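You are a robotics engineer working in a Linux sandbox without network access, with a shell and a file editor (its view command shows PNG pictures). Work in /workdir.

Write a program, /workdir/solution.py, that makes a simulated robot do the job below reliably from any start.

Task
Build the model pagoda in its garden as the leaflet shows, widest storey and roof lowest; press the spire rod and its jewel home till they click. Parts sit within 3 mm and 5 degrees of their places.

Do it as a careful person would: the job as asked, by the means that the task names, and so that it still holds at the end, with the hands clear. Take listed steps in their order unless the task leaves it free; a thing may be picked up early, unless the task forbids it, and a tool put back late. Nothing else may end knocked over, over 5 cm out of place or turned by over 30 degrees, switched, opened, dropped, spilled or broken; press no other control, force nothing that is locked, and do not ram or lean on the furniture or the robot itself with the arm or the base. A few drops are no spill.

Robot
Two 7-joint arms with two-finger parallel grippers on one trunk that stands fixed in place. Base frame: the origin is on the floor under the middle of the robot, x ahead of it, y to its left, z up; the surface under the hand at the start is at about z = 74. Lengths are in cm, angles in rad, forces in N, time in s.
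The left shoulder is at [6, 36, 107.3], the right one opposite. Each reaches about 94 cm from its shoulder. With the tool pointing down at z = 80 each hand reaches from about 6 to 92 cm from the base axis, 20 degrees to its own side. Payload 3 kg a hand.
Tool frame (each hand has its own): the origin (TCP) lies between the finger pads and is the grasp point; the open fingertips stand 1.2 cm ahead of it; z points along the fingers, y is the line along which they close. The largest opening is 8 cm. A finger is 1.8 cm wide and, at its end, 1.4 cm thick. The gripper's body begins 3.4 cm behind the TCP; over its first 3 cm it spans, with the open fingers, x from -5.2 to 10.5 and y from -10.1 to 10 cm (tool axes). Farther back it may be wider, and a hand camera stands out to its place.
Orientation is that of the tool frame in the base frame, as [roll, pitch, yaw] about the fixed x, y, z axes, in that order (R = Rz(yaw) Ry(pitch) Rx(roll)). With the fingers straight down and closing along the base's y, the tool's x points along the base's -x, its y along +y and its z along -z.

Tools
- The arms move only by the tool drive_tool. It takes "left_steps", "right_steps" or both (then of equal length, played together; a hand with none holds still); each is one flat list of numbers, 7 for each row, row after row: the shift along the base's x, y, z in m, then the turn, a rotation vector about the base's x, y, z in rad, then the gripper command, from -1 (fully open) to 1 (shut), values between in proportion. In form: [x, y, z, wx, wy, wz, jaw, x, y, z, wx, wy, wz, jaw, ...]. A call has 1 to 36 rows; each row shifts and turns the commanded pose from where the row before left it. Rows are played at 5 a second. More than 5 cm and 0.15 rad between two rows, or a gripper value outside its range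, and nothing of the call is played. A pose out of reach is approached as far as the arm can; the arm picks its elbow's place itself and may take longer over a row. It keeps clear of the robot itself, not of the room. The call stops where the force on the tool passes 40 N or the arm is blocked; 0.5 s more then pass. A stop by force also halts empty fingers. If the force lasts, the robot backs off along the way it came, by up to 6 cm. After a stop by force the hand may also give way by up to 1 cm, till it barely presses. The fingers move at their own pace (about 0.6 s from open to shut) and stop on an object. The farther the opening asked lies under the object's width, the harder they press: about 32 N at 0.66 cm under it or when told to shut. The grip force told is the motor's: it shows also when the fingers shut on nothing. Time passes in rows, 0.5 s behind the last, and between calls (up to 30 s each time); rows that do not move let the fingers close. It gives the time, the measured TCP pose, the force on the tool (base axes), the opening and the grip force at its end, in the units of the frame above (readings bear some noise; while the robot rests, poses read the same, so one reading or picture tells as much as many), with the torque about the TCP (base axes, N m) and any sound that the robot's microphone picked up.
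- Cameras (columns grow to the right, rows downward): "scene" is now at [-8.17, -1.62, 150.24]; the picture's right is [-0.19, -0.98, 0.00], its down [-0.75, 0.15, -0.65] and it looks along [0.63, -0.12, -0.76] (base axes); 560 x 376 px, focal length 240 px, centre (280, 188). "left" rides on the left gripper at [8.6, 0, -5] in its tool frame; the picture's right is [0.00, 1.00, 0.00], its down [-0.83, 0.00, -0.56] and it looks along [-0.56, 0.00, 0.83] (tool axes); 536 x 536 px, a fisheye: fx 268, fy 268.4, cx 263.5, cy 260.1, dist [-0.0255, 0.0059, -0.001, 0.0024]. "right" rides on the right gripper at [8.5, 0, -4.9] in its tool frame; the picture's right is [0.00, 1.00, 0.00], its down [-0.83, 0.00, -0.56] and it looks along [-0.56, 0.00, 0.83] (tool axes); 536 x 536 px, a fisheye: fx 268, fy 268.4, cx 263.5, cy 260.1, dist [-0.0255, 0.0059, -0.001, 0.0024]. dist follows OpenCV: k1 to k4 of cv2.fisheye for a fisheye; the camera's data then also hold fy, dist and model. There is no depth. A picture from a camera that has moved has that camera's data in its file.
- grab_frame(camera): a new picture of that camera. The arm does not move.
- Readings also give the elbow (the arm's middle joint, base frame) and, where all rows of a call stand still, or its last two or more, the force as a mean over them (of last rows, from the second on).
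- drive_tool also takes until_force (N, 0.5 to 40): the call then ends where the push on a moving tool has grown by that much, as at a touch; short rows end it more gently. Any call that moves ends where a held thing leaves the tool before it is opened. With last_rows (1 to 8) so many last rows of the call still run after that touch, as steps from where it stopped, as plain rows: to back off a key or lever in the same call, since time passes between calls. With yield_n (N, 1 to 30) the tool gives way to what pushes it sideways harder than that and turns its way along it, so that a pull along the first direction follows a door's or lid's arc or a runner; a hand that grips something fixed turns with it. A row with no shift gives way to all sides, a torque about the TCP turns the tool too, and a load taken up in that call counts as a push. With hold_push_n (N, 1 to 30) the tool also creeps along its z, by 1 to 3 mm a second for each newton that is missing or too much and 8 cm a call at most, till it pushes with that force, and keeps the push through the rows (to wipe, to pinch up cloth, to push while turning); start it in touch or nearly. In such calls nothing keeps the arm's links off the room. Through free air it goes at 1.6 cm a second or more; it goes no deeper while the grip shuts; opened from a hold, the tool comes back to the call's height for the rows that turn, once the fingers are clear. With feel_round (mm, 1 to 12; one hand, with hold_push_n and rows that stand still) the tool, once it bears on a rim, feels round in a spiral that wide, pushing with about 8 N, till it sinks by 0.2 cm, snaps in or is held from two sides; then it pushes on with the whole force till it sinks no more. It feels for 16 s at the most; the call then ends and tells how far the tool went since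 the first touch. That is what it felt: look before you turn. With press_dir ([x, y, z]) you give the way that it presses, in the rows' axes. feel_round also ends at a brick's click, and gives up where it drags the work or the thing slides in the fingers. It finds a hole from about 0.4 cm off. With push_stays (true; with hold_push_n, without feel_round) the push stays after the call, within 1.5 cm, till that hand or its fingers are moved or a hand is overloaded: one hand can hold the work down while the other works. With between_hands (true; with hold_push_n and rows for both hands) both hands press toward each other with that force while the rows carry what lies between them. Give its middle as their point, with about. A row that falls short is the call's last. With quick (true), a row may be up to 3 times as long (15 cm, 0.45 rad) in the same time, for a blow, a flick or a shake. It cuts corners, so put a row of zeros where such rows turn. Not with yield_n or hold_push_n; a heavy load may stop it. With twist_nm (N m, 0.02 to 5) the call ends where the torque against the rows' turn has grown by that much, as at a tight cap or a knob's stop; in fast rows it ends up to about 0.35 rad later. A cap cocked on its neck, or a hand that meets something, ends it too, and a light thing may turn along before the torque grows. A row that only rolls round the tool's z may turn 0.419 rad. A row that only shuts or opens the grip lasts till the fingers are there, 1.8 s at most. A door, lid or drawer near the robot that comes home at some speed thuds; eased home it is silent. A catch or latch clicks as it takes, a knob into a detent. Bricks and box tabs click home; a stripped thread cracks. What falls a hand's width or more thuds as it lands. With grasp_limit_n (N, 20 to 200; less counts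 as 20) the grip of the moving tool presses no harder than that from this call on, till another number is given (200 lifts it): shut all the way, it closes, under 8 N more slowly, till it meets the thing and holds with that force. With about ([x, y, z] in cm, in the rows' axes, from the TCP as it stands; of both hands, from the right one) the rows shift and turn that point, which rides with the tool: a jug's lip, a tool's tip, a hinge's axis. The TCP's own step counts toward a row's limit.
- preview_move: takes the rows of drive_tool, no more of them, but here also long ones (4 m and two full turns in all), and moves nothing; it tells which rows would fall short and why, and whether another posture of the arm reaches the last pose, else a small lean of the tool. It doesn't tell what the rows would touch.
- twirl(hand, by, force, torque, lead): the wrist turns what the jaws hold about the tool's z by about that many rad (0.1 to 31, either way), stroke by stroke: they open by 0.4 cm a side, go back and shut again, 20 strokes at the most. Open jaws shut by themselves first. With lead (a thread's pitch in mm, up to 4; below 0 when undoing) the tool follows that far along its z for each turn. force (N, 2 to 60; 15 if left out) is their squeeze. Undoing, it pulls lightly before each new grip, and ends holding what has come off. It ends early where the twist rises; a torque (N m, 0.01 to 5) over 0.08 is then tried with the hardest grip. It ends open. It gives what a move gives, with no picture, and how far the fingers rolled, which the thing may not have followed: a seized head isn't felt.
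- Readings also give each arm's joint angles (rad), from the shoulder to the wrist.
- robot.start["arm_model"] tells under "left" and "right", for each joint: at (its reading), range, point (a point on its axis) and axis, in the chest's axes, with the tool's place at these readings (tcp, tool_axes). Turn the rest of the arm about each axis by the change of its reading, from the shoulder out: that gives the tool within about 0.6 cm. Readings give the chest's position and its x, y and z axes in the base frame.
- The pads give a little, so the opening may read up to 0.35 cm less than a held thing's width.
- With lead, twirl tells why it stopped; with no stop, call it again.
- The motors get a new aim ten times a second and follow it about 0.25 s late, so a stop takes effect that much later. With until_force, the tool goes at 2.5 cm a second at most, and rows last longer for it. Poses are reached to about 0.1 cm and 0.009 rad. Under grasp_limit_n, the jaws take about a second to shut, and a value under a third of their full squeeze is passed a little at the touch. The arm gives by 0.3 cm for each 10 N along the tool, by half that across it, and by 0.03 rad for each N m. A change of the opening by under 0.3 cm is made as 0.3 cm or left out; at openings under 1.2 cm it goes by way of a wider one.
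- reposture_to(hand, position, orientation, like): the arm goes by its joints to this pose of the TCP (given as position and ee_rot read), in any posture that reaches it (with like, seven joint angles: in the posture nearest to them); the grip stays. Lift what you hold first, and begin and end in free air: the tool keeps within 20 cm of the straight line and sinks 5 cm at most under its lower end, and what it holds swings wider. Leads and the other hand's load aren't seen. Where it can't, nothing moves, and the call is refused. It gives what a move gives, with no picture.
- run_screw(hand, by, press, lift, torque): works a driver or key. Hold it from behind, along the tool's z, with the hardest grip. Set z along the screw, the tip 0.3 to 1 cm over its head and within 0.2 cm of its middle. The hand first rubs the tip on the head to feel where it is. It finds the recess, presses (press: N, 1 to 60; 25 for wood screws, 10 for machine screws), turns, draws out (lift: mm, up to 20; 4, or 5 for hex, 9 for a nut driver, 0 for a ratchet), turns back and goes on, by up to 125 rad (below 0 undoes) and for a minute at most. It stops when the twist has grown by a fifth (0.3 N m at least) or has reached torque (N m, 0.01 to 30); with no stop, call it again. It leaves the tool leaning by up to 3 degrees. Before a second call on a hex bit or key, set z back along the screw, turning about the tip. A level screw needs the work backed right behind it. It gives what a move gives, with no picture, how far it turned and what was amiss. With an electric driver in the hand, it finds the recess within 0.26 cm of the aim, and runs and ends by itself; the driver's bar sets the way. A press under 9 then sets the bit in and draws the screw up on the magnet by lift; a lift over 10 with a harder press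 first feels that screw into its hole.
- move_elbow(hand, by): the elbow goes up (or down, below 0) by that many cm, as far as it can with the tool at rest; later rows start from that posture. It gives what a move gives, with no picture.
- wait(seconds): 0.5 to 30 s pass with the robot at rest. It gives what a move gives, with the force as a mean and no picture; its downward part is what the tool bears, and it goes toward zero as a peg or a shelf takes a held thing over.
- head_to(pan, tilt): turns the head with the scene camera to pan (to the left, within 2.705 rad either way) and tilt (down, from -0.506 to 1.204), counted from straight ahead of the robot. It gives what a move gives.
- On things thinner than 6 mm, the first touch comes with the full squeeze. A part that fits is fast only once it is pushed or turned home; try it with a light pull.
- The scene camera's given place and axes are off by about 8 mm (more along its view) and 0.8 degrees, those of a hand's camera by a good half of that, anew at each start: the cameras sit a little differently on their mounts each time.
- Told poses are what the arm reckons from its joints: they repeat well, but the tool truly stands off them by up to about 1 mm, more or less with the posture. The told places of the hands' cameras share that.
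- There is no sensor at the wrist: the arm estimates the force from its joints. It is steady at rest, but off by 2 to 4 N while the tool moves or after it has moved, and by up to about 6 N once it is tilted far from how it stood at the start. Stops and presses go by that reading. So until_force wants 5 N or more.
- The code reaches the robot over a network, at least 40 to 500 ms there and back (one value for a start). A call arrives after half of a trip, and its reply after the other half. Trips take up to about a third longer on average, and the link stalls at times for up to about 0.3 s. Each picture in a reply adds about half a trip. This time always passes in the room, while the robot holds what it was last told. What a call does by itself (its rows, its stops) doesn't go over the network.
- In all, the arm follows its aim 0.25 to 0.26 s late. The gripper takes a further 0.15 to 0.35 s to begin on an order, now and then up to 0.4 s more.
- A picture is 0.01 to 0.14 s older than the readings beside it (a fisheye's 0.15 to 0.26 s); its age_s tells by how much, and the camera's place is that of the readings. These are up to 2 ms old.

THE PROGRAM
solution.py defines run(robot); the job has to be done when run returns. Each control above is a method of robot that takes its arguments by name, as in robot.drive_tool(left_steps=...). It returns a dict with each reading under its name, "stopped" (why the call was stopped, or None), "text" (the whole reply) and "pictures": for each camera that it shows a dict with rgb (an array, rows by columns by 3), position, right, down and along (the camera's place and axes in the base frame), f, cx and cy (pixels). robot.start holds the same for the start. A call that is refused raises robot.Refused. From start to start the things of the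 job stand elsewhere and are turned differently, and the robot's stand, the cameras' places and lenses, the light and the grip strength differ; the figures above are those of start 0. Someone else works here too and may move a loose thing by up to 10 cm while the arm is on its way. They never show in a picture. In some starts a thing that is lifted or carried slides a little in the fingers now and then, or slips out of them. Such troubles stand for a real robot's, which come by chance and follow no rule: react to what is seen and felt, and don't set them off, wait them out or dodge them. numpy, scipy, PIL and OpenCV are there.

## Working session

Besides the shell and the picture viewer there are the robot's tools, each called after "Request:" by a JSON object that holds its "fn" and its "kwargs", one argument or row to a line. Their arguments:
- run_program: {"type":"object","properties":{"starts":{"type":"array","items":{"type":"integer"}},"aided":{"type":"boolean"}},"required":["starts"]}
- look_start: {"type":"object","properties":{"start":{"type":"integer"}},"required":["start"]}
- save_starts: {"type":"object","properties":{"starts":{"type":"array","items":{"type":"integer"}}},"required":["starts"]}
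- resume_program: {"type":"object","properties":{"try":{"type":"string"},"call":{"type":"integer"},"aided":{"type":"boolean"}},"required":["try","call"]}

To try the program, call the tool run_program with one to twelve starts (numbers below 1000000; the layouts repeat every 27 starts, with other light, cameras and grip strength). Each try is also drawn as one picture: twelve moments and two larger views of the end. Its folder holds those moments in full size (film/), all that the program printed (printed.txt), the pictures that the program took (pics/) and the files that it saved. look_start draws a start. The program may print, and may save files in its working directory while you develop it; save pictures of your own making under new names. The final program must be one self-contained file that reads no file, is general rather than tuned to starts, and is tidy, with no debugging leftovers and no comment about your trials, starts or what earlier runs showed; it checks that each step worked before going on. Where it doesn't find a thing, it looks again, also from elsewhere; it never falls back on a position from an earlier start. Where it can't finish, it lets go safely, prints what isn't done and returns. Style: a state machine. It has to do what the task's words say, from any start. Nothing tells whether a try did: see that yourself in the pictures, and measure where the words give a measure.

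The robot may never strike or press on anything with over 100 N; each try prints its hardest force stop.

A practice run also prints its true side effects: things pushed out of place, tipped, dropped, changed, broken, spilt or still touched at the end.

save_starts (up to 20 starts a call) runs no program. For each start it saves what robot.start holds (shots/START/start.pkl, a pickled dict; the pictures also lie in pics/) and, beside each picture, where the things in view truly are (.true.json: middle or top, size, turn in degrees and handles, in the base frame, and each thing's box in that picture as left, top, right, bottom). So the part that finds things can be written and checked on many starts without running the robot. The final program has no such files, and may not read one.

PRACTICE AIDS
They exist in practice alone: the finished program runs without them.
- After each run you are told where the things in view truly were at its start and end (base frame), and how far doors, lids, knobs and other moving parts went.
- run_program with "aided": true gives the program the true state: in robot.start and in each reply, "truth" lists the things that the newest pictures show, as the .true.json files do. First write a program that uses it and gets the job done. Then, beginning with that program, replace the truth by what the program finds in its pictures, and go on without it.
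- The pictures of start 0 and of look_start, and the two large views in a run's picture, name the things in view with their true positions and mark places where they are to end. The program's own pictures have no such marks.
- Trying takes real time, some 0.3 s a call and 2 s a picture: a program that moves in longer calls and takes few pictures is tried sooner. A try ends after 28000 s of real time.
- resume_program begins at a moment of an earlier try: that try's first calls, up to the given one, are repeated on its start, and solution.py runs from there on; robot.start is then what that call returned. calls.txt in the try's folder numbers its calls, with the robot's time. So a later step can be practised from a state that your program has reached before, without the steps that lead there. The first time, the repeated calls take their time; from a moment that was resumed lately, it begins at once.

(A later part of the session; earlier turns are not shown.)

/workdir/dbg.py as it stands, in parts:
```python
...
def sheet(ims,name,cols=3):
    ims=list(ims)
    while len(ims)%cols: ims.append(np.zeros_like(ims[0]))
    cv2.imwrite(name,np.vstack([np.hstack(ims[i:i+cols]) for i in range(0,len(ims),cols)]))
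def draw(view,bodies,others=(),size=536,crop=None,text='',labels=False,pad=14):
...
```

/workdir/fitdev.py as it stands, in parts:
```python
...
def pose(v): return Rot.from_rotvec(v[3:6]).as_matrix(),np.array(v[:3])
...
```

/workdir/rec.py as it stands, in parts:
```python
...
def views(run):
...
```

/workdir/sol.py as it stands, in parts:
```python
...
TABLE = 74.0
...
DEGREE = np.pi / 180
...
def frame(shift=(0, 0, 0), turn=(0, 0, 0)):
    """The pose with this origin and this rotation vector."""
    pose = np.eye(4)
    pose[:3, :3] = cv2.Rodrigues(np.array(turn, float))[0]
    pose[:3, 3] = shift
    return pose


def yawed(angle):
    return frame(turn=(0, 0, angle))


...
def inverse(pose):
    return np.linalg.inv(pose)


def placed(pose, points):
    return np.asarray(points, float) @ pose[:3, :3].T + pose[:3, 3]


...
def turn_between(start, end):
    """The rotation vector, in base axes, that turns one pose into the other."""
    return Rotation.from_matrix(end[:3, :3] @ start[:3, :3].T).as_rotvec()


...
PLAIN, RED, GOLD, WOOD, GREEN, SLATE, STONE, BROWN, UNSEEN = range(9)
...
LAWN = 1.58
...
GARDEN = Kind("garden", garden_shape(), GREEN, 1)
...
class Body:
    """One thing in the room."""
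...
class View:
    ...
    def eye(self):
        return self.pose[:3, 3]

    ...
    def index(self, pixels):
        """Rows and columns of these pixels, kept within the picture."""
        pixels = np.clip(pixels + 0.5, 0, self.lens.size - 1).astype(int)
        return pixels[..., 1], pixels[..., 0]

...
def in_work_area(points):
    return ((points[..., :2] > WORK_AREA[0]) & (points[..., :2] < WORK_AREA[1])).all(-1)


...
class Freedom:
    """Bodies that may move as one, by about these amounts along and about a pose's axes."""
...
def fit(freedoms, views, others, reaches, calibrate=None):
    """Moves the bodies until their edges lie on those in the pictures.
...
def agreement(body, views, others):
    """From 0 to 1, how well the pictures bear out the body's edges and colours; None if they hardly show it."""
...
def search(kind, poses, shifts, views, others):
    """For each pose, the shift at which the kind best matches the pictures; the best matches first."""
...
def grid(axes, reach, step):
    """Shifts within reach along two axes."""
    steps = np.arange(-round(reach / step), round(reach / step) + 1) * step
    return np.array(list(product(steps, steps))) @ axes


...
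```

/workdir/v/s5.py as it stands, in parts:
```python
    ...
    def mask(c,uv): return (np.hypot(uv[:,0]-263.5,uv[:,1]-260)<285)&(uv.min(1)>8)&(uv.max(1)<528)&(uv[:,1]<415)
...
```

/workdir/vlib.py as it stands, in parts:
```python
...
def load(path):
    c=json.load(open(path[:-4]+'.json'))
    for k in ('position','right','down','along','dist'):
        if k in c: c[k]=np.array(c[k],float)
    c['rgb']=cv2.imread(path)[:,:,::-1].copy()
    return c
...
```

```bash
cd /workdir && cat src/3_vision.py
```

```text
# ---------------------------------------------------------------- pictures

# log(R/G) and log(B/G) of each colour, against the table's
TINTS = [(PLAIN, 0, 0), (SLATE, -0.07, 0.12), (WOOD, 0.15, -0.28), (BROWN, 0.28, -0.2), (RED, 0.55, -0.12),
         (RED, 1.0, -0.25), (GREEN, -0.24, -0.32), (GREEN, -0.42, -0.3), (GOLD, 0.2, -0.7), (GOLD, 0.3, -1.2)]


def tint_table():
    tints = np.array(TINTS)
    steps = (np.arange(256) - 128) / 64
    grid = np.stack(np.meshgrid(steps, steps, indexing="ij"), -1)
    return tints[length(grid[:, :, None] - tints[:, 1:]).argmin(2), 0].astype(np.uint8)


def likeness_table():
    """How much a pixel's colour (column) speaks for a surface's colour (row)."""
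    table = np.full((9, 9), -0.4, np.float32)
    table[:, PLAIN], table[:, STONE], table[:, UNSEEN] = -1, -0.7, 0
    for one, other, likeness in [(STONE, SLATE, 0), (WOOD, BROWN, 0.5), (WOOD, GOLD, 0.2), (GOLD, BROWN, 0.1),
                                 (RED, BROWN, 0.3)]:
        table[one, other] = table[other, one] = likeness
    np.fill_diagonal(table, 1)
    return table


TINT_TABLE, LIKENESS = tint_table(), likeness_table()


class Lens:
    """A fisheye's mapping between directions and pixels."""

    def __init__(self, picture):
        self.focal = np.array([picture["f"], picture["fy"]])
        self.centre = np.array([picture["cx"], picture["cy"]])
        self.series = np.r_[np.ravel(picture["dist"])[::-1], 1]
        self.size = np.array(picture["rgb"].shape[1::-1])
        flat = (np.stack(np.meshgrid(*map(np.arange, self.size)), -1) - self.centre) / self.focal
        bent = angle = length(flat)
        for _ in range(5):
            angle = bent / np.polyval(self.series, angle ** 2)
        self.rays = np.dstack([unit(flat) * np.sin(angle)[..., None], np.cos(angle)]).astype(np.float32)
        self.lit = bent < 1.06

    def project(self, local):
        angle = np.arctan2(length(local[..., :2]), local[..., 2])
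        bent = angle * np.polyval(self.series, np.minimum(angle, 1.5) ** 2)
        return self.centre + self.focal * unit(local[..., :2]) * bent[..., None]


class View:
    """One picture of a hand camera, with each pixel's colour class and edge direction."""

    def __init__(self, picture, arm, hands):
        self.arm, self.lens, self.hands = arm, arm.lens, hands
        axes = np.transpose([picture[axis] for axis in ("right", "down", "along")])
        self.told = frame(picture["position"], Rotation.from_matrix(axes).as_rotvec())
        self.drift = np.zeros(6)
        self.pose = self.told @ arm.mount
        self.image = cv2.GaussianBlur(np.ascontiguousarray(picture["rgb"]), (0, 0), 0.6)
        smooth = cv2.GaussianBlur(self.image.astype(np.float32), (0, 0), 0.8) + 4
        self.labels = self.classify(smooth)
        self.slopes = self.edge_slopes(smooth)

    @property
    def eye(self):
        return self.pose[:3, 3]

    def classify(self, smooth):
        rays = self.lens.rays[::6, ::6].reshape(-1, 3) @ self.pose[:3, :3].T
        spots = self.eye + rays * ((self.eye[2] - TABLE) / np.maximum(-rays[:, 2], 1e-3))[:, None]
        colours = smooth[::6, ::6].reshape(-1, 3)
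        table = in_work_area(spots) & self.lens.lit[::6, ::6].ravel() & (colours.max(1) < 252)
        colours = colours[table] if table.sum() > 200 else colours
        tints = np.log(colours[:, ::2] / colours[:, 1:2])
        pale = (abs(tints) < 0.25).all(1) & (colours[:, 1] >= np.percentile(colours[:, 1], 40))
        white = np.median(tints[pale], 0) if pale.any() else 0
        tint = np.log(smooth[..., ::2] / smooth[..., 1:2]) - white
        index = np.clip(tint * 64 + 128.5, 0, 255).astype(np.uint8)
        labels = TINT_TABLE[index[..., 0], index[..., 1]]
        light = smooth[..., 1]
        around = cv2.morphologyEx(light[::4, ::4], cv2.MORPH_CLOSE, np.ones((19, 19)))
        dark = light < 0.86 * cv2.resize(around, light.shape[::-1])
        labels[(labels == PLAIN) & dark] = STONE
        labels[smooth.min(2) > 215] = PLAIN
        labels[~self.lens.lit] = UNSEEN
        labels[[0, -1]] = labels[:, [0, -1]] = UNSEEN
        return labels

    @staticmethod
    def edge_slopes(smooth):
        slopes = np.stack([cv2.Sobel(smooth, -1, *order) / 8 for order in ((1, 0), (0, 1))], -1)
        slopes = np.take_along_axis(slopes, length(slopes).argmax(2)[..., None, None], 2)[:, :, 0]
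        return (slopes / (length(slopes) + 0.025 * smooth[..., 1] + 1)[..., None]).astype(np.float16)

    def project(self, points):
        return self.lens.project((points - self.eye) @ self.pose[:3, :3])

    def index(self, pixels):
        """Rows and columns of these pixels, kept within the picture."""
        pixels = np.clip(pixels + 0.5, 0, self.lens.size - 1).astype(int)
        return pixels[..., 1], pixels[..., 0]

    def hidden(self, points, bodies):
        """Which of the points lie behind one of the bodies or a hand, or out of the picture."""
        sight = points - self.eye
        reach = length(sight)
        sight /= reach[:, None]
        hidden = self.labels[self.index(self.project(points))] == UNSEEN
        for body in [*self.hands, *bodies]:
            middle = body.middle - self.eye
            nearest = np.clip(sight @ middle, 0, reach)
            near = ~hidden & (length(sight * nearest[:, None] - middle) < body.shape.radius)
            if near.any():
                eye = (self.eye - body.pose[:3, 3]) @ body.pose[:3, :3]
                hidden[near] = body.shape.cast(eye, sight[near] @ body.pose[:3, :3], 0.03)[0] < reach[near]
        return hidden

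    def outline(self, body, others):
        """The body's visible edge points, their pixels, and the edges' normals in the picture."""
        points, tangents = body.shape.outline(placed(inverse(body.pose), self.eye))
        points = placed(body.pose, points)
        pixels = self.project(points)
        along = self.project(points + 0.01 * tangents @ body.pose[:3, :3].T) - pixels
        shown = length(along) * length(points - self.eye) > 0.003 * self.lens.focal[0]
        shown &= ~self.hidden(points, [body] + [other for other in others if other is not body])
        return points[shown], pixels[shown], unit(along[shown])[:, ::-1] * (-1, 1)

    def render(self, body, step):
        """The pixels, every step, that the body covers; its surface points and colours there."""
        pixels = self.project(placed(body.pose, body.shape.skin[::3]))
        low = np.clip(pixels.min(0) - 6, 0, self.lens.size).astype(int) // step * step
        high = np.clip(pixels.max(0) + 7, 0, self.lens.size).astype(int)
        pixels = np.mgrid[low[0]:high[0]:step, low[1]:high[1]:step].reshape(2, -1).T
        rays = self.lens.rays[pixels[:, 1], pixels[:, 0]] @ self.pose[:3, :3].T
        depth, colours = body.shape.cast(placed(inverse(body.pose), self.eye), rays @ body.pose[:3, :3])
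        hit = np.isfinite(depth)
        return pixels[hit], self.eye + rays[hit] * depth[hit, None], colours[hit]

    def face(self, body, others):
        """Some hundred pixels of the body's visible surface, their colours, and their spacing."""
        size = body.shape.radius * self.lens.focal[0] / length(body.middle - self.eye)
        step = max(1, int(size / 11))
        pixels, points, colours = self.render(body, step)
        shown = ~self.hidden(points, [other for other in others if other is not body])
        return pixels[shown], colours[shown], step

    def probe(self, pixels, normals, reach):
        """The offset of the likeliest edge along each normal, and its contrast."""
        steps = np.arange(-reach - 1, reach + 1.01, 0.25)
        line = pixels[:, None] + steps[:, None] * normals[:, None]
        beside = normals[:, None, ::-1] * (-1, 1)
        profile = sum(cv2.remap(self.image, np.float32(line + k * beside), None, cv2.INTER_CUBIC).astype(np.float32)
                      for k in (-1, 0, 1)) / 3
        slope = cv2.blur(length(profile[:, 4:] - profile[:, :-4]), (3, 1))
        before, here, after, steps = slope[:, :-2], slope[:, 1:-1], slope[:, 2:], steps[3:-3]
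        merit = np.sqrt(here) * ((here >= before) & (here > after) & (here > 2.5)) * np.exp(-1.4 * (steps / reach) ** 2)
        best = np.arange(len(pixels)), merit.argmax(1)
        bend = np.minimum(before[best] - 2 * here[best] + after[best], -1e-6)
        offset = steps[best[1]] + np.clip((before[best] - after[best]) / bend, -1, 1) / 8
        return offset, here[best] * (merit[best] > 0)


def in_work_area(points):
    return ((points[..., :2] > WORK_AREA[0]) & (points[..., :2] < WORK_AREA[1])).all(-1)


# ---------------------------------------------------------------- finding and measuring

@dataclass
class Freedom:
    """Bodies that may move as one, by about these amounts along and about a pose's axes."""
    bodies: list
    anchor: np.ndarray
    sigma: tuple


def resting(body, slack=1.0):
    return Freedom([body], frame(body.middle), (slack, slack, 0.03, 0.006, 0.006, 0.3))


def fit(freedoms, views, others, reaches, calibrate=None):
    """Moves the bodies until their edges lie on those in the pictures.

    Every view but the first may drift a little. With calibrate, an arm, its camera mount is fitted too.
    """
    others = list({*others, *(body for freedom in freedoms for body in freedom.bodies)})
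    starts = {body: inverse(freedom.anchor) @ body.pose for freedom in freedoms for body in freedom.bodies}
    sigma = [freedom.sigma for freedom in freedoms] + [(0.05,) * 3 + (0.0015,) * 3] * len(views)
    sigma = np.array(sigma + [(1, 1, 1, 0.02, 0.02, 0.02) if calibrate else (1e-6,) * 6])
    sigma[len(freedoms)] *= 1 if calibrate else 1e-3
    state = np.zeros_like(sigma)
    if calibrate:
        state[len(freedoms):-1] = [view.drift for view in views]
    mount = calibrate.mount if calibrate else None

    def apply():
        for freedom, twist in zip(freedoms, state):
            for body in freedom.bodies:
                body.pose = freedom.anchor @ frame(twist[:3], twist[3:]) @ starts[body]
        if calibrate:
            calibrate.mount = mount @ frame(state[-1, :3], state[-1, 3:])
        for view, twist in zip(views, state[len(freedoms):]):
            view.pose = view.told @ view.arm.mount @ frame(twist[:3], twist[3:])

    def levers(points, slopes, origin, axes):
        return np.c_[slopes @ axes, np.cross(points - origin, slopes) @ axes]

    apply()
    for reach in reaches:
        rows, offsets, contrasts = [], [], []
        for (f, freedom), (v, view) in product(enumerate(freedoms), enumerate(views)):
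            for body in freedom.bodies:
                points, pixels, normals = view.outline(body, others)
                if not len(points):
                    continue
                nudged = view.project(points[:, None] + 0.01 * np.eye(3)) - pixels[:, None]
                slopes = np.einsum("nij,nj->ni", nudged, normals) / 0.01
                axes = freedom.anchor[:3, :3]
                row = np.zeros((len(points), *state.shape))
                row[:, f] = levers(points, slopes, placed(freedom.anchor, state[f, :3]), axes)
                row[:, -1] = row[:, len(freedoms) + v] = -levers(points, slopes, view.eye, view.pose[:3, :3])
                rows.append(row.reshape(len(points), -1) * sigma.ravel())
                for collected, values in zip((offsets, contrasts), view.probe(pixels, normals, reach)):
                    collected.append(values)
        if not rows:
            return
        rows, offsets, contrasts = np.vstack(rows), np.concatenate(offsets), np.concatenate(contrasts)
        change = np.zeros(state.size)
        for _ in range(6):
            miss = (offsets - rows @ change) / (0.25 * reach)
            weighted = rows.T * (4 * np.minimum(contrasts / 14, 1) / (1 + miss ** 2) ** 2)
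            change = np.linalg.solve(weighted @ rows + np.eye(state.size), weighted @ offsets - (state / sigma).ravel())
        state += change.reshape(state.shape) * sigma
        apply()


def agreement(body, views, others):
    """From 0 to 1, how well the pictures bear out the body's edges and colours; None if they hardly show it."""
    support, likeness = [], []
    for view in views:
        _, pixels, normals = view.outline(body, others)
        if len(pixels) >= 8:
            offset, contrast = view.probe(pixels, normals, 2)
            support.append(np.minimum(contrast / 9, 1) * np.exp(-(offset / 0.8) ** 2))
            pixels, colours, _ = view.face(body, others)
            likeness.append(LIKENESS[colours, view.labels[view.index(pixels)]])
    if not support:
        return None
    likeness = np.concatenate(likeness + [[0]]).mean()
    return np.concatenate(support).mean() * np.clip((1 + likeness) / 1.4, 0, 1)


def search(kind, poses, shifts, views, others):
    """For each pose, the shift at which the kind best matches the pictures; the best matches first."""
    matches = []
    for pose in poses:
        body = Body(kind, pose)
        score = np.zeros(len(shifts))
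        for view in views:
            slide = np.float32(view.project(body.middle + shifts) - view.project(body.middle))[:, None]
            pixels, colours, _ = view.face(body, others)
            thin = max(1, len(pixels) // 120)
            if len(pixels):
                score += 0.5 * LIKENESS[colours[::thin], view.labels[view.index(pixels[::thin] + slide)]].mean(1)
            _, pixels, normals = view.outline(body, others)
            thin = max(1, len(pixels) // 70)
            if len(pixels):
                slopes = view.slopes[view.index(pixels[::thin] + slide)]
                score += abs(np.einsum("snj,nj->sn", slopes.astype(np.float32), np.float32(normals[::thin]))).mean(1)
        body.pose, body.quality = frame(shifts[score.argmax()]) @ pose, score.max()
        matches.append(body)
    return sorted(matches, key=lambda match: -match.quality)


def grid(axes, reach, step):
    """Shifts within reach along two axes."""
    steps = np.arange(-round(reach / step), round(reach / step) + 1) * step
    return np.array(list(product(steps, steps))) @ axes
```

```bash
cd /workdir && cat src/4_arms.py; cat rec.py dbg.py solution.py build.sh
```

```text
# ---------------------------------------------------------------- arms

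OPEN = 8.0
CAMERA = np.array([8.6, 0.0, -5.5])
PALM_BOXES = [((-2.5, -10.1, -6.5), (2.5, 10.1, -3.4)), ((-3.3, -10.1, -11.0), (3.3, 10.1, -6.5)),
              ((-5.2, -1.8, -8.5), (-2.5, 1.8, -4.4))]
CAMERA_BOXES = [((7.0, -1.8, -9.0), (10.7, 1.8, -4.4)), ((2.5, -1.6, -12.0), (9.0, 1.6, -6.5))]
LINK_RADIUS = 6.5


def finger_boxes(opening):
    inner = opening / 2
    boxes = [((-0.9, inner, -1.1), (0.9, inner + 1.4, 1.2)),
             ((-1.0, inner + 0.3, -3.4), (1.0, inner + 2.7, -1.1))]
    return boxes + [((a[0], -b[1], a[2]), (b[0], -a[1], b[2])) for a, b in boxes]


def hand_boxes(opening):
    return finger_boxes(opening) + PALM_BOXES + CAMERA_BOXES


@lru_cache(maxsize=None)
def hand_kind(opening, with_camera):
    """A hand as a thing that hides others from a camera."""
    shape = Shape()
    boxes = finger_boxes(opening) + PALM_BOXES + [((-6, -6, -27), (6, 6, -11))] + CAMERA_BOXES * with_camera
    for box in boxes:
        shape.solid(UNSEEN, box_corners(*box))
    return Kind("hand", shape.finish(), UNSEEN, 1)


def box_gap(tools, boxes, spheres):
    """For each tool pose, the room between its boxes and the table or the nearest sphere."""
    corners = np.vstack([box_corners(*box) for box in boxes])
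    gaps = (tools[:, 2, :3] @ corners.T).min(1) + tools[:, 2, 3] - TABLE
    low, high = np.array(boxes, np.float32).transpose(1, 0, 2)
    for i, tool in enumerate(tools):
        local = (spheres[:, :3] - tool[:3, 3]) @ tool[:3, :3]
        outside = np.maximum(low.min(0) - local, local - high.max(0)).max(1)
        near = outside < spheres[:, 3] + 3
        if near.any():
            local = local[near, None].astype(np.float32)
            room = length(np.maximum(np.maximum(low - local, local - high), 0)).min(1)
            gaps[i] = min(gaps[i], (room - spheres[near, 3]).min())
    return gaps


class Arm:
    """One arm: its kinematics, its latest readings and what it holds."""

    def __init__(self, side, start):
        model = start["arm_model"][side]
        chest = frame(start["chest position"])
        chest[:3, :3] = np.transpose(start["chest axes"])
        self.side = side
        self.sign = 1 if side == "left" else -1
        self.zero = np.array(model["at"])
        self.limits = np.array(model["range"]).T
        self.points = placed(chest, model["point"])
        self.axes = unit(np.array(model["axis"]) @ chest[:3, :3].T)
        self.tool = chest @ frame(model["tcp"], Rotation.from_matrix(np.transpose(model["tool_axes"])).as_rotvec())
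        self.park = pointing((42, 46 * self.sign, TABLE + 28))
        self.lens = Lens(start["pictures"][side])
        self.mount = np.eye(4)
        self.asked = OPEN
        self.load = None
        self.grip = None
        self.read(start)

    def read(self, reply):
        turn = Rotation.from_euler("xyz", reply[self.side + "_ee_rot"]).as_rotvec()
        self.pose = frame(reply[self.side + "_position"], turn)
        self.joints = np.array(reply[self.side + "_joint angles"])
        self.opening = reply[self.side + "_opening"]
        self.force = np.array(reply[self.side + "_force"])
        if self.load:
            self.load.pose = self.pose @ self.grip

    def forward(self, joints):
        """Tool poses, joint axes and joint points for rows of joint angles."""
        moved = np.tile(np.eye(4), (len(joints), 1, 1))
        axes, points = [], []
        for axis, point, angle in zip(self.axes, self.points, (joints - self.zero).T):
            axes.append(moved[:, :3, :3] @ axis)
            points.append(moved[:, :3, :3] @ point + moved[:, :3, 3])
            cross, angle = np.cross(np.eye(3), axis), angle[:, None, None]
            turn = np.eye(3) + np.sin(angle) * cross + (1 - np.cos(angle)) * (cross @ cross)
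            moved[:, :3, :3] = moved[:, :3, :3] @ turn
            moved[:, :3, 3] = points[-1] - moved[:, :3, :3] @ point
        return moved @ self.tool, np.stack(axes, 1), np.stack(points, 1)

    def solve(self, tools):
        """Joint angles for tool poses, and how much each strains the arm: inf if out of reach."""
        offset = tools[:, :2, 3] - 15 * tools[:, :2, 2] - self.points[0, :2]
        bearing = np.arctan2(offset[:, 1], offset[:, 0])
        joints = np.tile([0, 0.4, 0, 1.8, 0, 1.0, 0], (len(tools), 1))
        joints[:, 0] = bearing
        joints[:, 6] = bearing - np.arctan2(-tools[:, 0, 1], tools[:, 1, 1])
        for step in range(26):
            poses, axes, points = self.forward(joints)
            twist = np.cross(poses[:, :3, :3], tools[:, :3, :3], axis=1).sum(2) / 2
            error = np.c_[(tools[:, :3, 3] - poses[:, :3, 3]) / 30, twist]
            slope = np.concatenate([np.cross(axes, poses[:, None, :3, 3] - points) / 30, axes], 2)
            settle = -joints * [0, 0, 0.4, 0, 0.1, 0, 0] * (step < 14)
            wanted = error - np.einsum("nij,ni->nj", slope, settle)
            pull = np.linalg.solve(slope.transpose(0, 2, 1) @ slope + (0.004 if step < 14 else 0.0005) * np.eye(6), wanted[..., None])
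            change = (slope @ pull)[..., 0] + settle
            joints += change / np.maximum(1, abs(change).max(1) / 0.5)[:, None]
            joints[:, :6] = joints[:, :6].clip(*self.limits[:, :6])
        middle = self.limits[:, 6].mean()
        joints[:, 6] = middle + wrapped(joints[:, 6] - middle)
        low, high = np.array([[-2.5, -1.0, -1.0, 0.55, -2.2, -0.4, self.limits[0, 6] + 0.1],
                              [2.5, 1.9, 1.0, 2.92, 2.2, 2.6, self.limits[1, 6] - 0.1]])
        spare = np.minimum(joints - low, high - joints)
        reached = (length(error) < 0.004) & (spare.min(1) > 0)
        return joints, np.where(reached, (np.maximum(0.4 - spare, 0) ** 2).sum(1) * 6, np.inf)

    def spin_to(self, joints):
        """How far the tool turns about itself on the joints' direct way to these angles."""
        poses = self.forward(np.linspace(self.joints, joints, 12))[0]
        yaws = np.unwrap([swing_and_yaw(pose)[1] for pose in poses])
        return yaws[-1] - yaws[0]

    def links(self, joints):
        """Middles of the spheres that cover wrist and forearm."""
        poses, _, points = self.forward(joints)
        wrist = [poses[:, :3, 3] - back * poses[:, :3, 2] for back in (15, 21)]
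        forearm = [points[:, 5] + s * (points[:, 3] - points[:, 5]) for s in (0, 0.2, 0.4, 0.6, 0.8)]
        return np.stack(wrist + forearm, 1)

    def link_gap(self, joints, spheres):
        links = self.links(joints)
        gaps = links[..., 2].min(1) - TABLE
        tall = spheres[spheres[:, 2] + spheres[:, 3] > links[..., 2].min() - LINK_RADIUS - 3][::3]
        if len(tall):
            gaps = np.minimum(gaps, [(length(row[:, None] - tall[:, :3]) - tall[:, 3]).min() for row in links])
        return gaps - LINK_RADIUS

    def spheres(self):
        """This arm as an obstacle for the other one."""
        grids = [np.array(list(product(*[np.linspace(a, b, int((b - a) / 1.7) + 2) for a, b in zip(*box)])))
                 for box in hand_boxes(self.opening)]
        hand = placed(self.pose, np.vstack(grids))
        links = np.repeat(self.links(self.joints[None])[0], 3, axis=0)
        return np.vstack([np.c_[hand, np.full(len(hand), 0.5)], np.c_[links, np.full(len(links), LINK_RADIUS)]])


def rows_for(start, poses, opening):
    rows = []
    for last, pose in zip([start] + poses, poses):
        rows += [*(pose[:3, 3] - last[:3, 3]) / 100, *turn_between(last, pose), 1 - opening / 4]
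    return [float(number) for number in rows]


class Rig:
    """Moves the arms. Every move starts from the measured pose."""

    def __init__(self, robot):
        self.robot = robot
        self.arms = [Arm(side, robot.start) for side in ("right", "left")]
        self.clicked = False

    def other(self, arm):
        return self.arms[arm is self.arms[0]]

    def read(self, reply):
        """Takes in a reply's readings; tells whether its move went through."""
        for arm in self.arms:
            arm.read(reply)
        self.clicked |= any(word in str(reply.get("heard")) for word in ("snap", "click"))
        return not reply["stopped"] and not any("out of reach" in key for key in reply)

    def drive(self, arm, poses, **guard):
        rows = rows_for(arm.pose, poses + poses[-1:], arm.asked)
        for first in range(0, len(rows), 36 * 7):
            if not self.read(self.robot.drive_tool(**{arm.side + "_steps": rows[first:first + 36 * 7]}, **guard)):
                return False
        return True

    def creep(self, arm, goal, stride=0.45, force=8):
        """A slow straight move that ends at a touch."""
        return self.drive(arm, straight(arm.pose, goal, stride), until_force=force)

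    def set_jaws(self, arm, opening):
        arm.asked = min(opening, OPEN)
        self.drive(arm, [arm.pose] * 3)

    def look(self, arm):
        picture = self.robot.grab_frame(camera=arm.side)["pictures"][arm.side]
        hands = [Body(hand_kind(round(each.opening, 1), each is not arm), each.pose) for each in self.arms]
        return View(picture, arm, hands)

    def route(self, arm, goal, spheres):
        """The lowest clear way to a pose, as legs up, across and down; None if there is none."""
        joints, strain = arm.solve(goal[None])
        if np.isinf(strain[0]):
            return None
        spin = arm.spin_to(joints[0])
        boxes = hand_boxes(arm.opening) + finger_boxes(max(arm.asked, arm.opening))
        loaded, lowest, stride = boxes, TABLE + 11.5, 4.5
        if arm.load:
            corners = placed(arm.grip, arm.load.shape.corners)
            loaded = boxes + [(corners.min(0), corners.max(0))]
            lowest, stride = TABLE + 5 + length(arm.grip[:3, 3]), 3.5
        for height in np.arange(lowest, TABLE + 42, 2.0):
            start, end = [lifted(max(height - pose[2, 3], 0)) @ pose for pose in (arm.pose, goal)]
            legs = [straight(arm.pose, start, 3), sweep(start, end, spin, stride), straight(end, goal, 3)]
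            across = np.array([start] + sweep(start, end, spin, 1.5))
            if box_gap(across, loaded, spheres).min() < 1.5:
                continue
            if box_gap(np.array(legs[0] + legs[2]), boxes, spheres).min() < 0.3:
                return None
            if arm.link_gap(arm.solve(across[::2])[0], spheres).min() > 1:
                return [leg for leg in legs if len(leg) > 1]
        return None

    def allowed(self, arm, legs):
        """Asks the robot whether it can follow these legs."""
        poses = [pose for leg in legs for pose in leg[::-1][::4][::-1]]
        if not poses:
            return True
        reply = self.robot.preview_move(**{arm.side + "_steps": rows_for(arm.pose, poses, arm.asked)})
        return not any("fall short" in key for key in reply)

    def travel(self, arm, goal, spheres):
        """Goes to a pose through free air; tells whether it got there."""
        legs = self.route(arm, goal, np.vstack([spheres, self.other(arm).spheres()]))
        if legs is None or not self.allowed(arm, legs):
            return False
        poses = [pose for leg in legs for pose in leg + leg[-1:]]
        return not poses or self.drive(arm, poses)


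def vantage(target, yaw, rise, distance, tilt):
    """The tool pose whose camera looks at a point along this yaw, from this far and this steeply."""
    tool = pointing((0, 0, 0), yaw, tilt)
    eye = target + distance * np.array([-np.cos(rise) * np.cos(yaw), -np.cos(rise) * np.sin(yaw), np.sin(rise)])
    return frame(eye - tool[:3, :3] @ CAMERA) @ tool


"""dev only: records the robot's replies, and plays them back"""
import pickle,copy,cv2,glob,re,numpy as np
class Recorder:
    def __init__(s,robot):
        s.robot=robot; s.start=robot.start; s.Refused=robot.Refused; s.f=open('log.pkl','wb'); pickle.dump(('start',{},robot.start),s.f); s.n=0; s.last=robot.start; s.truth=robot.start.get('truth')
    def __getattr__(s,name):
        def call(**kw):
            try: r=getattr(s.robot,name)(**kw)
            except s.Refused as e:
                pickle.dump((name,kw,e.args),s.f); s.f.flush(); raise
            s.n+=1; q=dict(r)
            if 't' in r: s.last=r
            if r.get('pictures'): q['pictures']={k:{**v,'rgb':cv2.imencode('.png',v['rgb'],[cv2.IMWRITE_PNG_COMPRESSION,1])[1]} for k,v in r['pictures'].items()}; s.truth=r.get('truth')
            pickle.dump((name,kw,q),s.f); s.f.flush(); return r
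        return call
def entries(run):
    f=open(f'/workdir/runs/{run}/log.pkl','rb'); out=[]
    while True:
        try: out.append(pickle.load(f))
        except Exception: return out
def decoded(r):
    r=dict(r)
    if r.get('pictures'): r['pictures']={k:{**v,'rgb':v['rgb'] if v['rgb'].ndim==3 else cv2.imdecode(v['rgb'],1)} for k,v in r['pictures'].items()}
    return r
class End(BaseException): pass
class Player:
    class Refused(Exception): pass
    def __init__(s,run,stop=10**9): s.log=entries(run); s.start=s.last=s.log[0][2]; s.n=0; s.stop=stop; s.truth=None
    def __getattr__(s,name):
        def call(**kw):
            s.n+=1
            if s.n>=min(len(s.log),s.stop): raise End('end of log')
            n,k,r=s.log[s.n]
            if n!=name: raise End(f'call {s.n}: {name} instead of {n}')
            if isinstance(r,tuple): raise s.Refused(*r)
            if 't' in r: s.last=r
            if r.get('pictures'): s.truth=r.get('truth')
            return decoded(r)
        return call
def views(run):
    import sol
    p=Player(run); rig=sol.Rig(p); out=[]
    for i,(n,k,r) in enumerate(p.log):
        if n=='grab_frame' and k['camera']!='scene':
            p.n=i-1; v=rig.look(rig.arms[k['camera']=='left']); v.call=i; v.truth=r.get('truth'); out.append(v)
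        elif isinstance(r,dict) and 'left_position' in r: rig.read(r)
    return rig,out
import cv2,numpy as np,pickle,time
import sol
from sol import *
np.set_printoptions(precision=2,suppress=True,linewidth=170)
PAL=np.array([[235,235,235],[0,0,255],[0,200,255],[130,190,230],[0,160,0],[140,80,40],[130,130,130],[30,60,110],[0,0,0]],np.uint8)
def sheet(ims,name,cols=3):
    ims=list(ims)
    while len(ims)%cols: ims.append(np.zeros_like(ims[0]))
    cv2.imwrite(name,np.vstack([np.hstack(ims[i:i+cols]) for i in range(0,len(ims),cols)]))
def draw(view,bodies,others=(),size=536,crop=None,text='',labels=False,pad=14):
    P=[(b,)+view.outline(b,list(others)+list(bodies))[1:] for b in bodies]
    if crop is not None:
        uv=np.vstack([view.project(placed(b.pose,b.shape.corners)) for b in crop]); c=(uv.min(0)+uv.max(0))/2; h=min(268,(uv.max(0)-uv.min(0)).max()/2+pad)
    else: c=np.array([268,268.]); h=268
    k=-size/2/h; M=np.array([[k,0,size/2-k*c[0]],[0,k,size/2-k*c[1]]])
    im=cv2.warpAffine(PAL[view.labels] if labels else view.image[:,:,::-1],M,(size,size),flags=cv2.INTER_CUBIC)
    if not labels: im=cv2.convertScaleAbs(im,alpha=min(2.2,225/max(np.percentile(im,92),1)))
    for b,uv,n in P:
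        if not len(uv): continue
        r,g=view.probe(uv,n,1.5)
        for q,a,s in zip(uv*k+M[:,2],r,g): cv2.circle(im,tuple(int(v) for v in np.round(q*16)),18 if abs(k)>1.5 else 8,(0,255,0) if s>0 and abs(a)<0.6 else (255,0,255),-1,cv2.LINE_AA,4)
    cv2.putText(im,text,(3,12),0,.42,(0,0,0),3); cv2.putText(im,text,(3,12),0,.42,(0,255,255))
    return im
class Still:
    def __init__(s,start): s.start=start
    def grab_frame(s,camera): return s.start
import sys; sys.path.insert(0,'/workdir')
from sol import *
from rec import Recorder
def run(robot):
    robot=Recorder(robot); rig=Rig(robot); R,L=rig.arms; D=DEGREE; none=np.zeros((0,4))
    v=rig.look(R); n,lab,st,cen=cv2.connectedComponentsWithStats((v.labels==GREEN).astype(np.uint8)); k=1+st[1:,4].argmax()
    ray=v.pose[:3,:3]@v.lens.rays[v.index(cen[k])]; g=v.eye+ray*(75.6-v.eye[2])/ray[2]; print(g)
    rig.travel(L,L.park,none)
    for arm,cal,sur in ((R,[(0,50,0),(-70,70,-20),(90,35,25),(175,52,0),(45,70,-20)],[(45,-30),(72,-30),(72,-56),(45,-56)]),(L,[(0,50,0),(50,65,-10),(-90,35,25),(-170,65,-10),(-60,70,-20)],[(72,-4),(45,-4),(72,24),(45,24)])):
        for y,e,t in cal:
            ok=rig.travel(arm,vantage(g+(0,2*arm.sign,0),y*D,e*D,22,t*D),none)
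            if ok: rig.look(arm)
            else: print('no',arm.side,y)
        for x,y in sur:
            if rig.travel(arm,pointing((x,y,TABLE+20)),none): rig.look(arm)
            else: print('no',x,y)
        rig.travel(arm,arm.park,none)
#!/bin/bash
cd /workdir; cat src/[0-9]_*.py > sol.py
```

```bash
cd /workdir && ls runs runs/016_start11 && cat > v/a1.py <<'EOF'
from dbg import *
import rec
rig,vs=rec.views('016_start11')
print(len(vs))
sheet([draw(v,[],size=400,text=f'{i} {v.arm.side}') for i,v in enumerate(vs[:12])],'v/a1.png',4)
EOF
python v/a1.py; python -c "
import pickle
t=pickle.load(open('truth27.pkl','rb'))
for x in t[11]: print(x)
"
```

```text
runs:
003_start4
004_start0
005_start0
006_start0
007_start0
008_start0
009_start0
010_start0
011_start0
012_start10
012_start3
012_start4
013_start4
014_start0
015_start0
016_start11
016_start12
016_start13
016_start14
016_start21
016_start8

runs/016_start11:
calls.txt
film
film.png
log.pkl
pics
printed.txt
solution.py
18
{'name': 'widest pagoda storey', 'centre': [85.1, 3.4, 75.1], 'size': [5.8, 5.8, 2.2], 'yaw': -127.0, 'tilt': 0, 'foot_top_z': [74.0, 76.2], 'box': [134, 294, 178, 335]}
{'name': 'widest pagoda roof', 'centre': [47.1, -63.7, 75.4], 'size': [11.4, 11.4, 2.9], 'yaw': 10.0, 'tilt': 0, 'foot_top_z': [74.0, 76.9]}
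{'name': 'wide pagoda storey', 'centre': [37.8, -10.3, 75.1], 'size': [5.3, 5.3, 2.2], 'yaw': -110.0, 'tilt': 0, 'foot_top_z': [74.0, 76.2], 'box': [-6, 11, 78, 103]}
{'name': 'wide pagoda roof', 'centre': [72.0, -48.2, 75.4], 'size': [10.9, 10.9, 2.9], 'yaw': -75.0, 'tilt': 0, 'foot_top_z': [74.0, 76.9], 'box': [-35, 227, -2, 277]}
{'name': 'middling pagoda storey', 'centre': [76.8, 20.3, 75.1], 'size': [4.8, 4.8, 2.2], 'yaw': 106.0, 'tilt': 0, 'foot_top_z': [74.0, 76.2], 'box': [225, 261, 265, 300]}
{'name': 'middling pagoda roof', 'centre': [57.9, -49.7, 75.4], 'size': [10.4, 10.4, 2.9], 'yaw': 97.0, 'tilt': 0, 'foot_top_z': [74.0, 76.9], 'box': [-33, 206, -26, 224]}
{'name': 'narrow pagoda storey', 'centre': [62.7, 0.7, 75.1], 'size': [4.3, 4.3, 2.2], 'yaw': -147.0, 'tilt': 0, 'foot_top_z': [74.0, 76.2], 'box': [87, 175, 131, 222]}
{'name': 'narrow pagoda roof', 'centre': [69.1, -64.3, 75.4], 'size': [9.9, 9.9, 2.9], 'yaw': 73.0, 'tilt': 0, 'foot_top_z': [74.0, 76.9], 'box': [-35, 258, -32, 266]}
{'name': 'narrowest pagoda storey', 'centre': [42.3, -30.2, 75.1], 'size': [3.8, 3.8, 2.2], 'yaw': -17.0, 'tilt': 0, 'foot_top_z': [74.0, 76.2]}
{'name': 'narrowest pagoda roof', 'centre': [79.1, -24.1, 76.0], 'size': [9.4, 9.4, 4.1], 'yaw': -13.0, 'tilt': 0, 'foot_top_z': [74.0, 78.1], 'box': [22, 260, 62, 305]}
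{'name': 'model lantern', 'centre': [68.0, 7.7, 76.3], 'size': [2.3, 2.3, 4.7], 'yaw': -6.0, 'tilt': 0, 'foot_top_z': [74.0, 78.7], 'box': [141, 222, 164, 249]}
{'name': 'model lantern', 'centre': [66.0, 3.9, 75.1], 'size': [2.3, 2.3, 4.7], 'yaw': -76.0, 'tilt': 87, 'foot_top_z': [73.8, 76.3], 'box': [115, 205, 147, 231]}
{'name': 'model tree', 'centre': [45.9, 11.8, 78.1], 'size': [3.4, 3.4, 8.3], 'yaw': -80.0, 'tilt': 0, 'foot_top_z': [74.0, 82.3], 'box': [135, 47, 180, 84]}
{'name': 'model stair', 'centre': [63.8, 12.4, 75.0], 'size': [3.0, 2.2, 2.0], 'yaw': 167.0, 'tilt': 0, 'foot_top_z': [74.0, 76.0], 'box': [173, 187, 194, 215]}
{'name': 'spire dome', 'centre': [72.9, -36.5, 74.6], 'size': [2.1, 2.1, 1.2], 'yaw': -20.0, 'tilt': 0, 'foot_top_z': [74.0, 75.2], 'box': [0, 252, 7, 262]}
{'name': 'ring stack', 'centre': [73.6, 6.7, 77.2], 'size': [1.7, 1.7, 3.4], 'yaw': -129.0, 'tilt': 0, 'foot_top_z': [75.5, 78.9], 'box': [144, 260, 162, 283]}
```

View /workdir/v/a1.png

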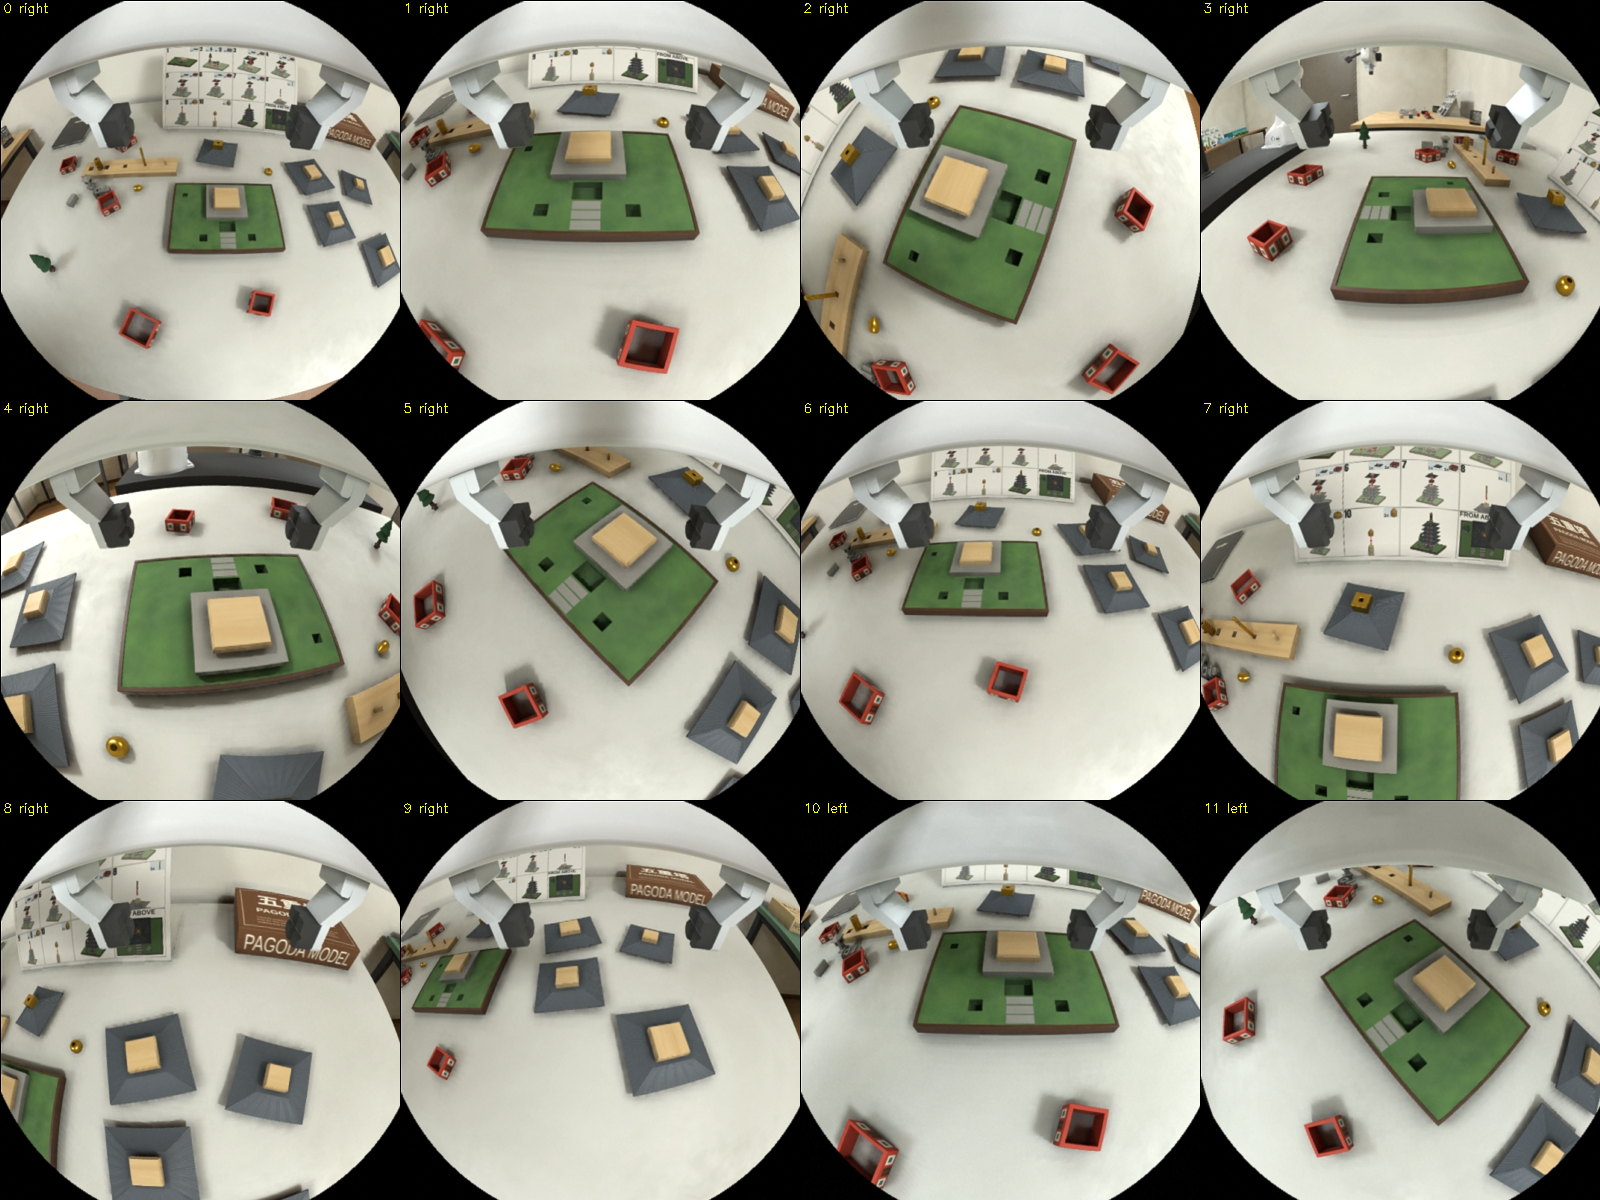

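```bash
cd /workdir && cat > src/5_scene.py <<'EOF'
# ---------------------------------------------------------------- what is on the table

LEVEL = np.eye(3)[:2]


def patches(mask):
    """The pixels of each connected patch of a mask, the largest first."""
    count, numbers, stats, _ = cv2.connectedComponentsWithStats(mask.astype(np.uint8))
    found = []
    for number in 1 + np.argsort(-stats[1:, cv2.CC_STAT_AREA])[:40]:
        left, top, wide, high, _ = stats[number]
        found.append(np.argwhere(numbers[top:top + high, left:left + wide] == number)[:, ::-1] + (left, top))
    return found


def spots_at(view, pixels, height):
    """Where the rays through these pixels come down to this height."""
    rays = view.lens.rays[view.index(pixels)] @ view.pose[:3, :3].T
    return view.eye + rays * ((view.eye[2] - height) / np.maximum(-rays[..., 2], 0.05))[..., None]


def spot_garden(view):
    """The garden as one picture shows it, or None."""
    for patch in patches(view.labels == GREEN)[:2]:
        if len(patch) < 1500:
            break
        lawn = spots_at(view, patch, TABLE + LAWN)
        (x, y), _, angle = cv2.minAreaRect(np.float32(lawn[:, :2]))
        poses = [frame((x, y, TABLE)) @ yawed((angle + side + off) * DEGREE)
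                 for side in (0, 90, 180, 270) for off in (-3, 0, 3)]
        garden = search(GARDEN, poses, grid(LEVEL, 2.4, 0.3), [view], [])[0]
        fit([Freedom([garden], frame(garden.middle), (1, 1, 1, 0.02, 0.02, 0.05))], [view], [], (9, 6, 4, 3, 2, 2))
        garden.quality = agreement(garden, [view], []) or 0
        if garden.quality > 0.45 and in_work_area(garden.middle):
            return garden
    return None


def calibrate(arm, garden, sightings):
    """Fits the arm's camera mount, so that views from all sides agree on where the garden is."""
    for view, seen in sightings:
        drift = inverse(view.told @ arm.mount) @ garden.pose @ inverse(seen.pose) @ view.pose
        view.drift = np.r_[drift[:3, 3], turn_between(np.eye(4), drift)]
    views = [view for view, _ in sightings]
    fit([Freedom([garden], frame(garden.middle), (2, 2, 1, 0.01, 0.01, 0.05))], views, [], (3, 3, 2, 2, 1.5), arm)
EOF
./build.sh; cat > v/a2.py <<'EOF'
from dbg import *
import rec,sys
for s in (8,11,12,13,14,21):
    rig,vs=rec.views(f'016_start{s}')
    ims=[]
    for arm in rig.arms:
        mine=[v for v in vs if v.arm is arm][:-4]
        t=time.time(); S=[(v,spot_garden(v)) for v in mine]
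        print(s,arm.side,[None if g is None else round(float(g.quality),2) for v,g in S],round(time.time()-t,2))
        S=[(v,g) for v,g in S if g]
        G=Body(GARDEN,S[0][1].pose.copy()); t=time.time()
        calibrate(arm,G,S)
        print('   mount',arm.mount[:3,3],turn_between(np.eye(4),arm.mount)/DEGREE,'garden',G.pose[:3,3],turn_between(np.eye(4),G.pose)/DEGREE,[round(float(agreement(G,[v],[])),2) for v,g in S],round(time.time()-t,2))
        D=[inverse(v.told@arm.mount)@v.pose for v,g in S]
        print('   drift at garden',np.array([placed(v.told@arm.mount@inverse(v.pose),G.middle)-G.middle for v,g in S]).round(2).tolist())
        ims+=[draw(v,[G],size=530,crop=[G]) for v,g in S[1:4]]
    if s==11: sheet(ims,'v/a2.png',3)
EOF
python v/a2.py
```

```text
8 right [0.81, 0.69, 0.79, 0.68, 0.74, 0.71] 0.65
   mount [-0.14 -0.22  0.2 ] [-0.66 -0.38 -0.25] garden [59.76 -5.07 73.89] [ 0.08 -0.19  0.19] [0.81, 0.69, 0.79, 0.67, 0.74, 0.7] 0.16
   drift at garden [[0.04, -0.0, -0.04], [-0.04, -0.03, 0.05], [0.03, 0.01, 0.0], [0.01, -0.0, 0.02], [0.01, 0.01, -0.04], [-0.0, 0.01, 0.0]]
8 left [0.73, 0.84, 0.71, 0.79, 0.77] 0.56
   mount [ 0.08 -0.09 -0.37] [-0.14  0.07  0.05] garden [59.93 -5.03 74.02] [ 0.07 -0.13 -0.08] [0.73, 0.83, 0.71, 0.79, 0.76] 0.14
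   drift at garden [[-0.02, -0.01, 0.03], [0.01, 0.01, -0.01], [0.01, -0.01, 0.0], [0.01, 0.01, -0.01], [0.0, 0.0, -0.01]]
11 right [0.81, 0.77, 0.86, 0.77, 0.84, 0.83] 0.69
   mount [0.27 0.23 0.81] [-0.19  0.32 -0.32] garden [ 59.87 -25.13  74.02] [-0.04 -0.07 -0.03] [0.8, 0.77, 0.86, 0.76, 0.84, 0.83] 0.16
   drift at garden [[-0.04, -0.01, -0.02], [-0.01, 0.0, 0.01], [0.01, -0.0, -0.0], [0.03, -0.01, 0.0], [-0.0, -0.0, 0.0], [0.0, 0.03, -0.02]]
11 left [0.75, 0.85, 0.76, 0.81] 0.41
   mount [-0.29  0.06 -0.44] [ 0.41 -0.03 -0.23] garden [ 59.97 -24.97  74.03] [-0.09 -0.09 -0.13] [0.76, 0.85, 0.76, 0.81] 0.1
   drift at garden [[-0.03, 0.02, -0.02], [0.02, -0.02, -0.03], [0.01, -0.01, 0.04], [-0.01, -0.01, 0.02]]
12 right [0.8, 0.56, 0.83, 0.72, 0.8, 0.79] 0.66
   mount [-0.05  0.09  0.58] [ 0.29  0.03 -0.1 ] garden [ 60.03 -19.96  74.15] [ 0.03 -0.08  0.16] [0.8, 0.56, 0.83, 0.71, 0.8, 0.78] 0.15
   drift at garden [[-0.14, -0.05, -0.01], [0.28, 0.02, 0.01], [-0.08, 0.04, 0.04], [-0.04, -0.09, -0.04], [-0.02, 0.03, -0.01], [-0.07, 0.04, 0.0]]
12 left [0.69, 0.81, 0.73, 0.79] 0.43
   mount [-0.28  0.    0.32] [ 0.03  0.28 -0.26] garden [ 59.88 -20.04  74.04] [-0.02 -0.07 -0.19] [0.7, 0.81, 0.73, 0.78] 0.1
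   drift at garden [[-0.0, 0.01, 0.02], [-0.0, -0.01, -0.01], [0.0, -0.0, -0.0], [-0.0, 0.0, -0.0]]
13 right [0.78, 0.81, 0.83, 0.75, 0.81, 0.8] 0.64
   mount [-0.27 -0.11 -0.08] [ 0.05  0.09 -0.32] garden [ 59.97 -14.96  73.99] [-0.02 -0.18 -0.02] [0.78, 0.81, 0.82, 0.74, 0.81, 0.79] 0.16
   drift at garden [[-0.02, -0.01, -0.0], [-0.02, -0.02, 0.05], [0.04, 0.02, 0.0], [0.01, 0.0, -0.03], [-0.01, 0.01, -0.01], [0.02, 0.01, -0.01]]
13 left [0.77, 0.85, 0.75, 0.81, 0.79] 0.5
   mount [ 0.11 -0.4  -0.52] [-0.14  0.54 -0.46] garden [ 59.84 -15.11  74.06] [-0.09 -0.14 -0.14] [0.77, 0.85, 0.75, 0.8, 0.79] 0.12
   drift at garden [[-0.01, 0.03, 0.03], [0.02, -0.01, -0.03], [-0.02, -0.01, 0.03], [0.02, -0.01, -0.01], [0.0, -0.0, -0.0]]
14 right [0.75, 0.76, 0.83, 0.74, 0.78, 0.78] 0.61
   mount [-0.14  0.29 -0.38] [0.48 0.11 0.29] garden [59.84 -5.14 73.97] [-0.01 -0.05  0.06] [0.76, 0.77, 0.83, 0.74, 0.79, 0.77] 0.15
   drift at garden [[-0.01, -0.03, -0.02], [-0.02, -0.0, 0.0], [0.01, -0.01, 0.02], [-0.01, 0.02, 0.01], [0.02, -0.01, 0.0], [0.01, 0.01, -0.03]]
14 left [0.77, 0.88, 0.75, 0.83, 0.85] 0.55
   mount [ 0.03 -0.36  0.48] [-0.29 -0.06  0.13] garden [59.91 -5.01 74.05] [-0.04 -0.08  0.08] [0.77, 0.88, 0.75, 0.82, 0.85] 0.13
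   drift at garden [[-0.04, -0.0, 0.0], [0.02, 0.0, -0.02], [-0.0, -0.0, 0.02], [0.0, -0.01, 0.01], [0.02, 0.0, -0.01]]
21 right [0.79, 0.74, 0.81, 0.49, 0.79, 0.73] 0.65
   mount [ 0.    0.49 -0.16] [0.03 0.25 0.19] garden [ 60.   -15.07  74.01] [-0.02 -0.21  0.07] [0.79, 0.76, 0.81, 0.71, 0.79, 0.74] 0.16
   drift at garden [[-0.02, -0.01, 0.02], [-0.01, -0.01, 0.04], [0.01, 0.0, 0.01], [0.03, 0.01, -0.01], [0.02, -0.01, -0.02], [-0.0, 0.03, -0.04]]
21 left [0.75, 0.83, 0.76, 0.83, 0.82] 0.56
   mount [-0.14  0.12 -0.46] [ 0.24 -0.16  0.46] garden [ 59.94 -14.99  74.07] [-0.04 -0.17  0.09] [0.75, 0.83, 0.76, 0.83, 0.82] 0.12
   drift at garden [[-0.04, -0.0, -0.01], [0.01, 0.01, -0.01], [-0.02, -0.01, 0.01], [0.01, 0.0, 0.01], [0.03, -0.01, 0.0]]
```

```bash
cd /workdir && cat > v/a3.py <<'EOF'
from dbg import *
import rec,sys
ims=[]
for s,k in ((12,1),(21,3),(8,1),(11,2)):
    rig,vs=rec.views(f'016_start{s}')
    v=vs[k]; g=spot_garden(v); ims.append(draw(v,[g],size=760,crop=[g],text=f'{s} {g.quality:.2f}'))
sheet(ims,'v/a2.png',2)
EOF
python v/a3.py
```

```text
(no output)
```

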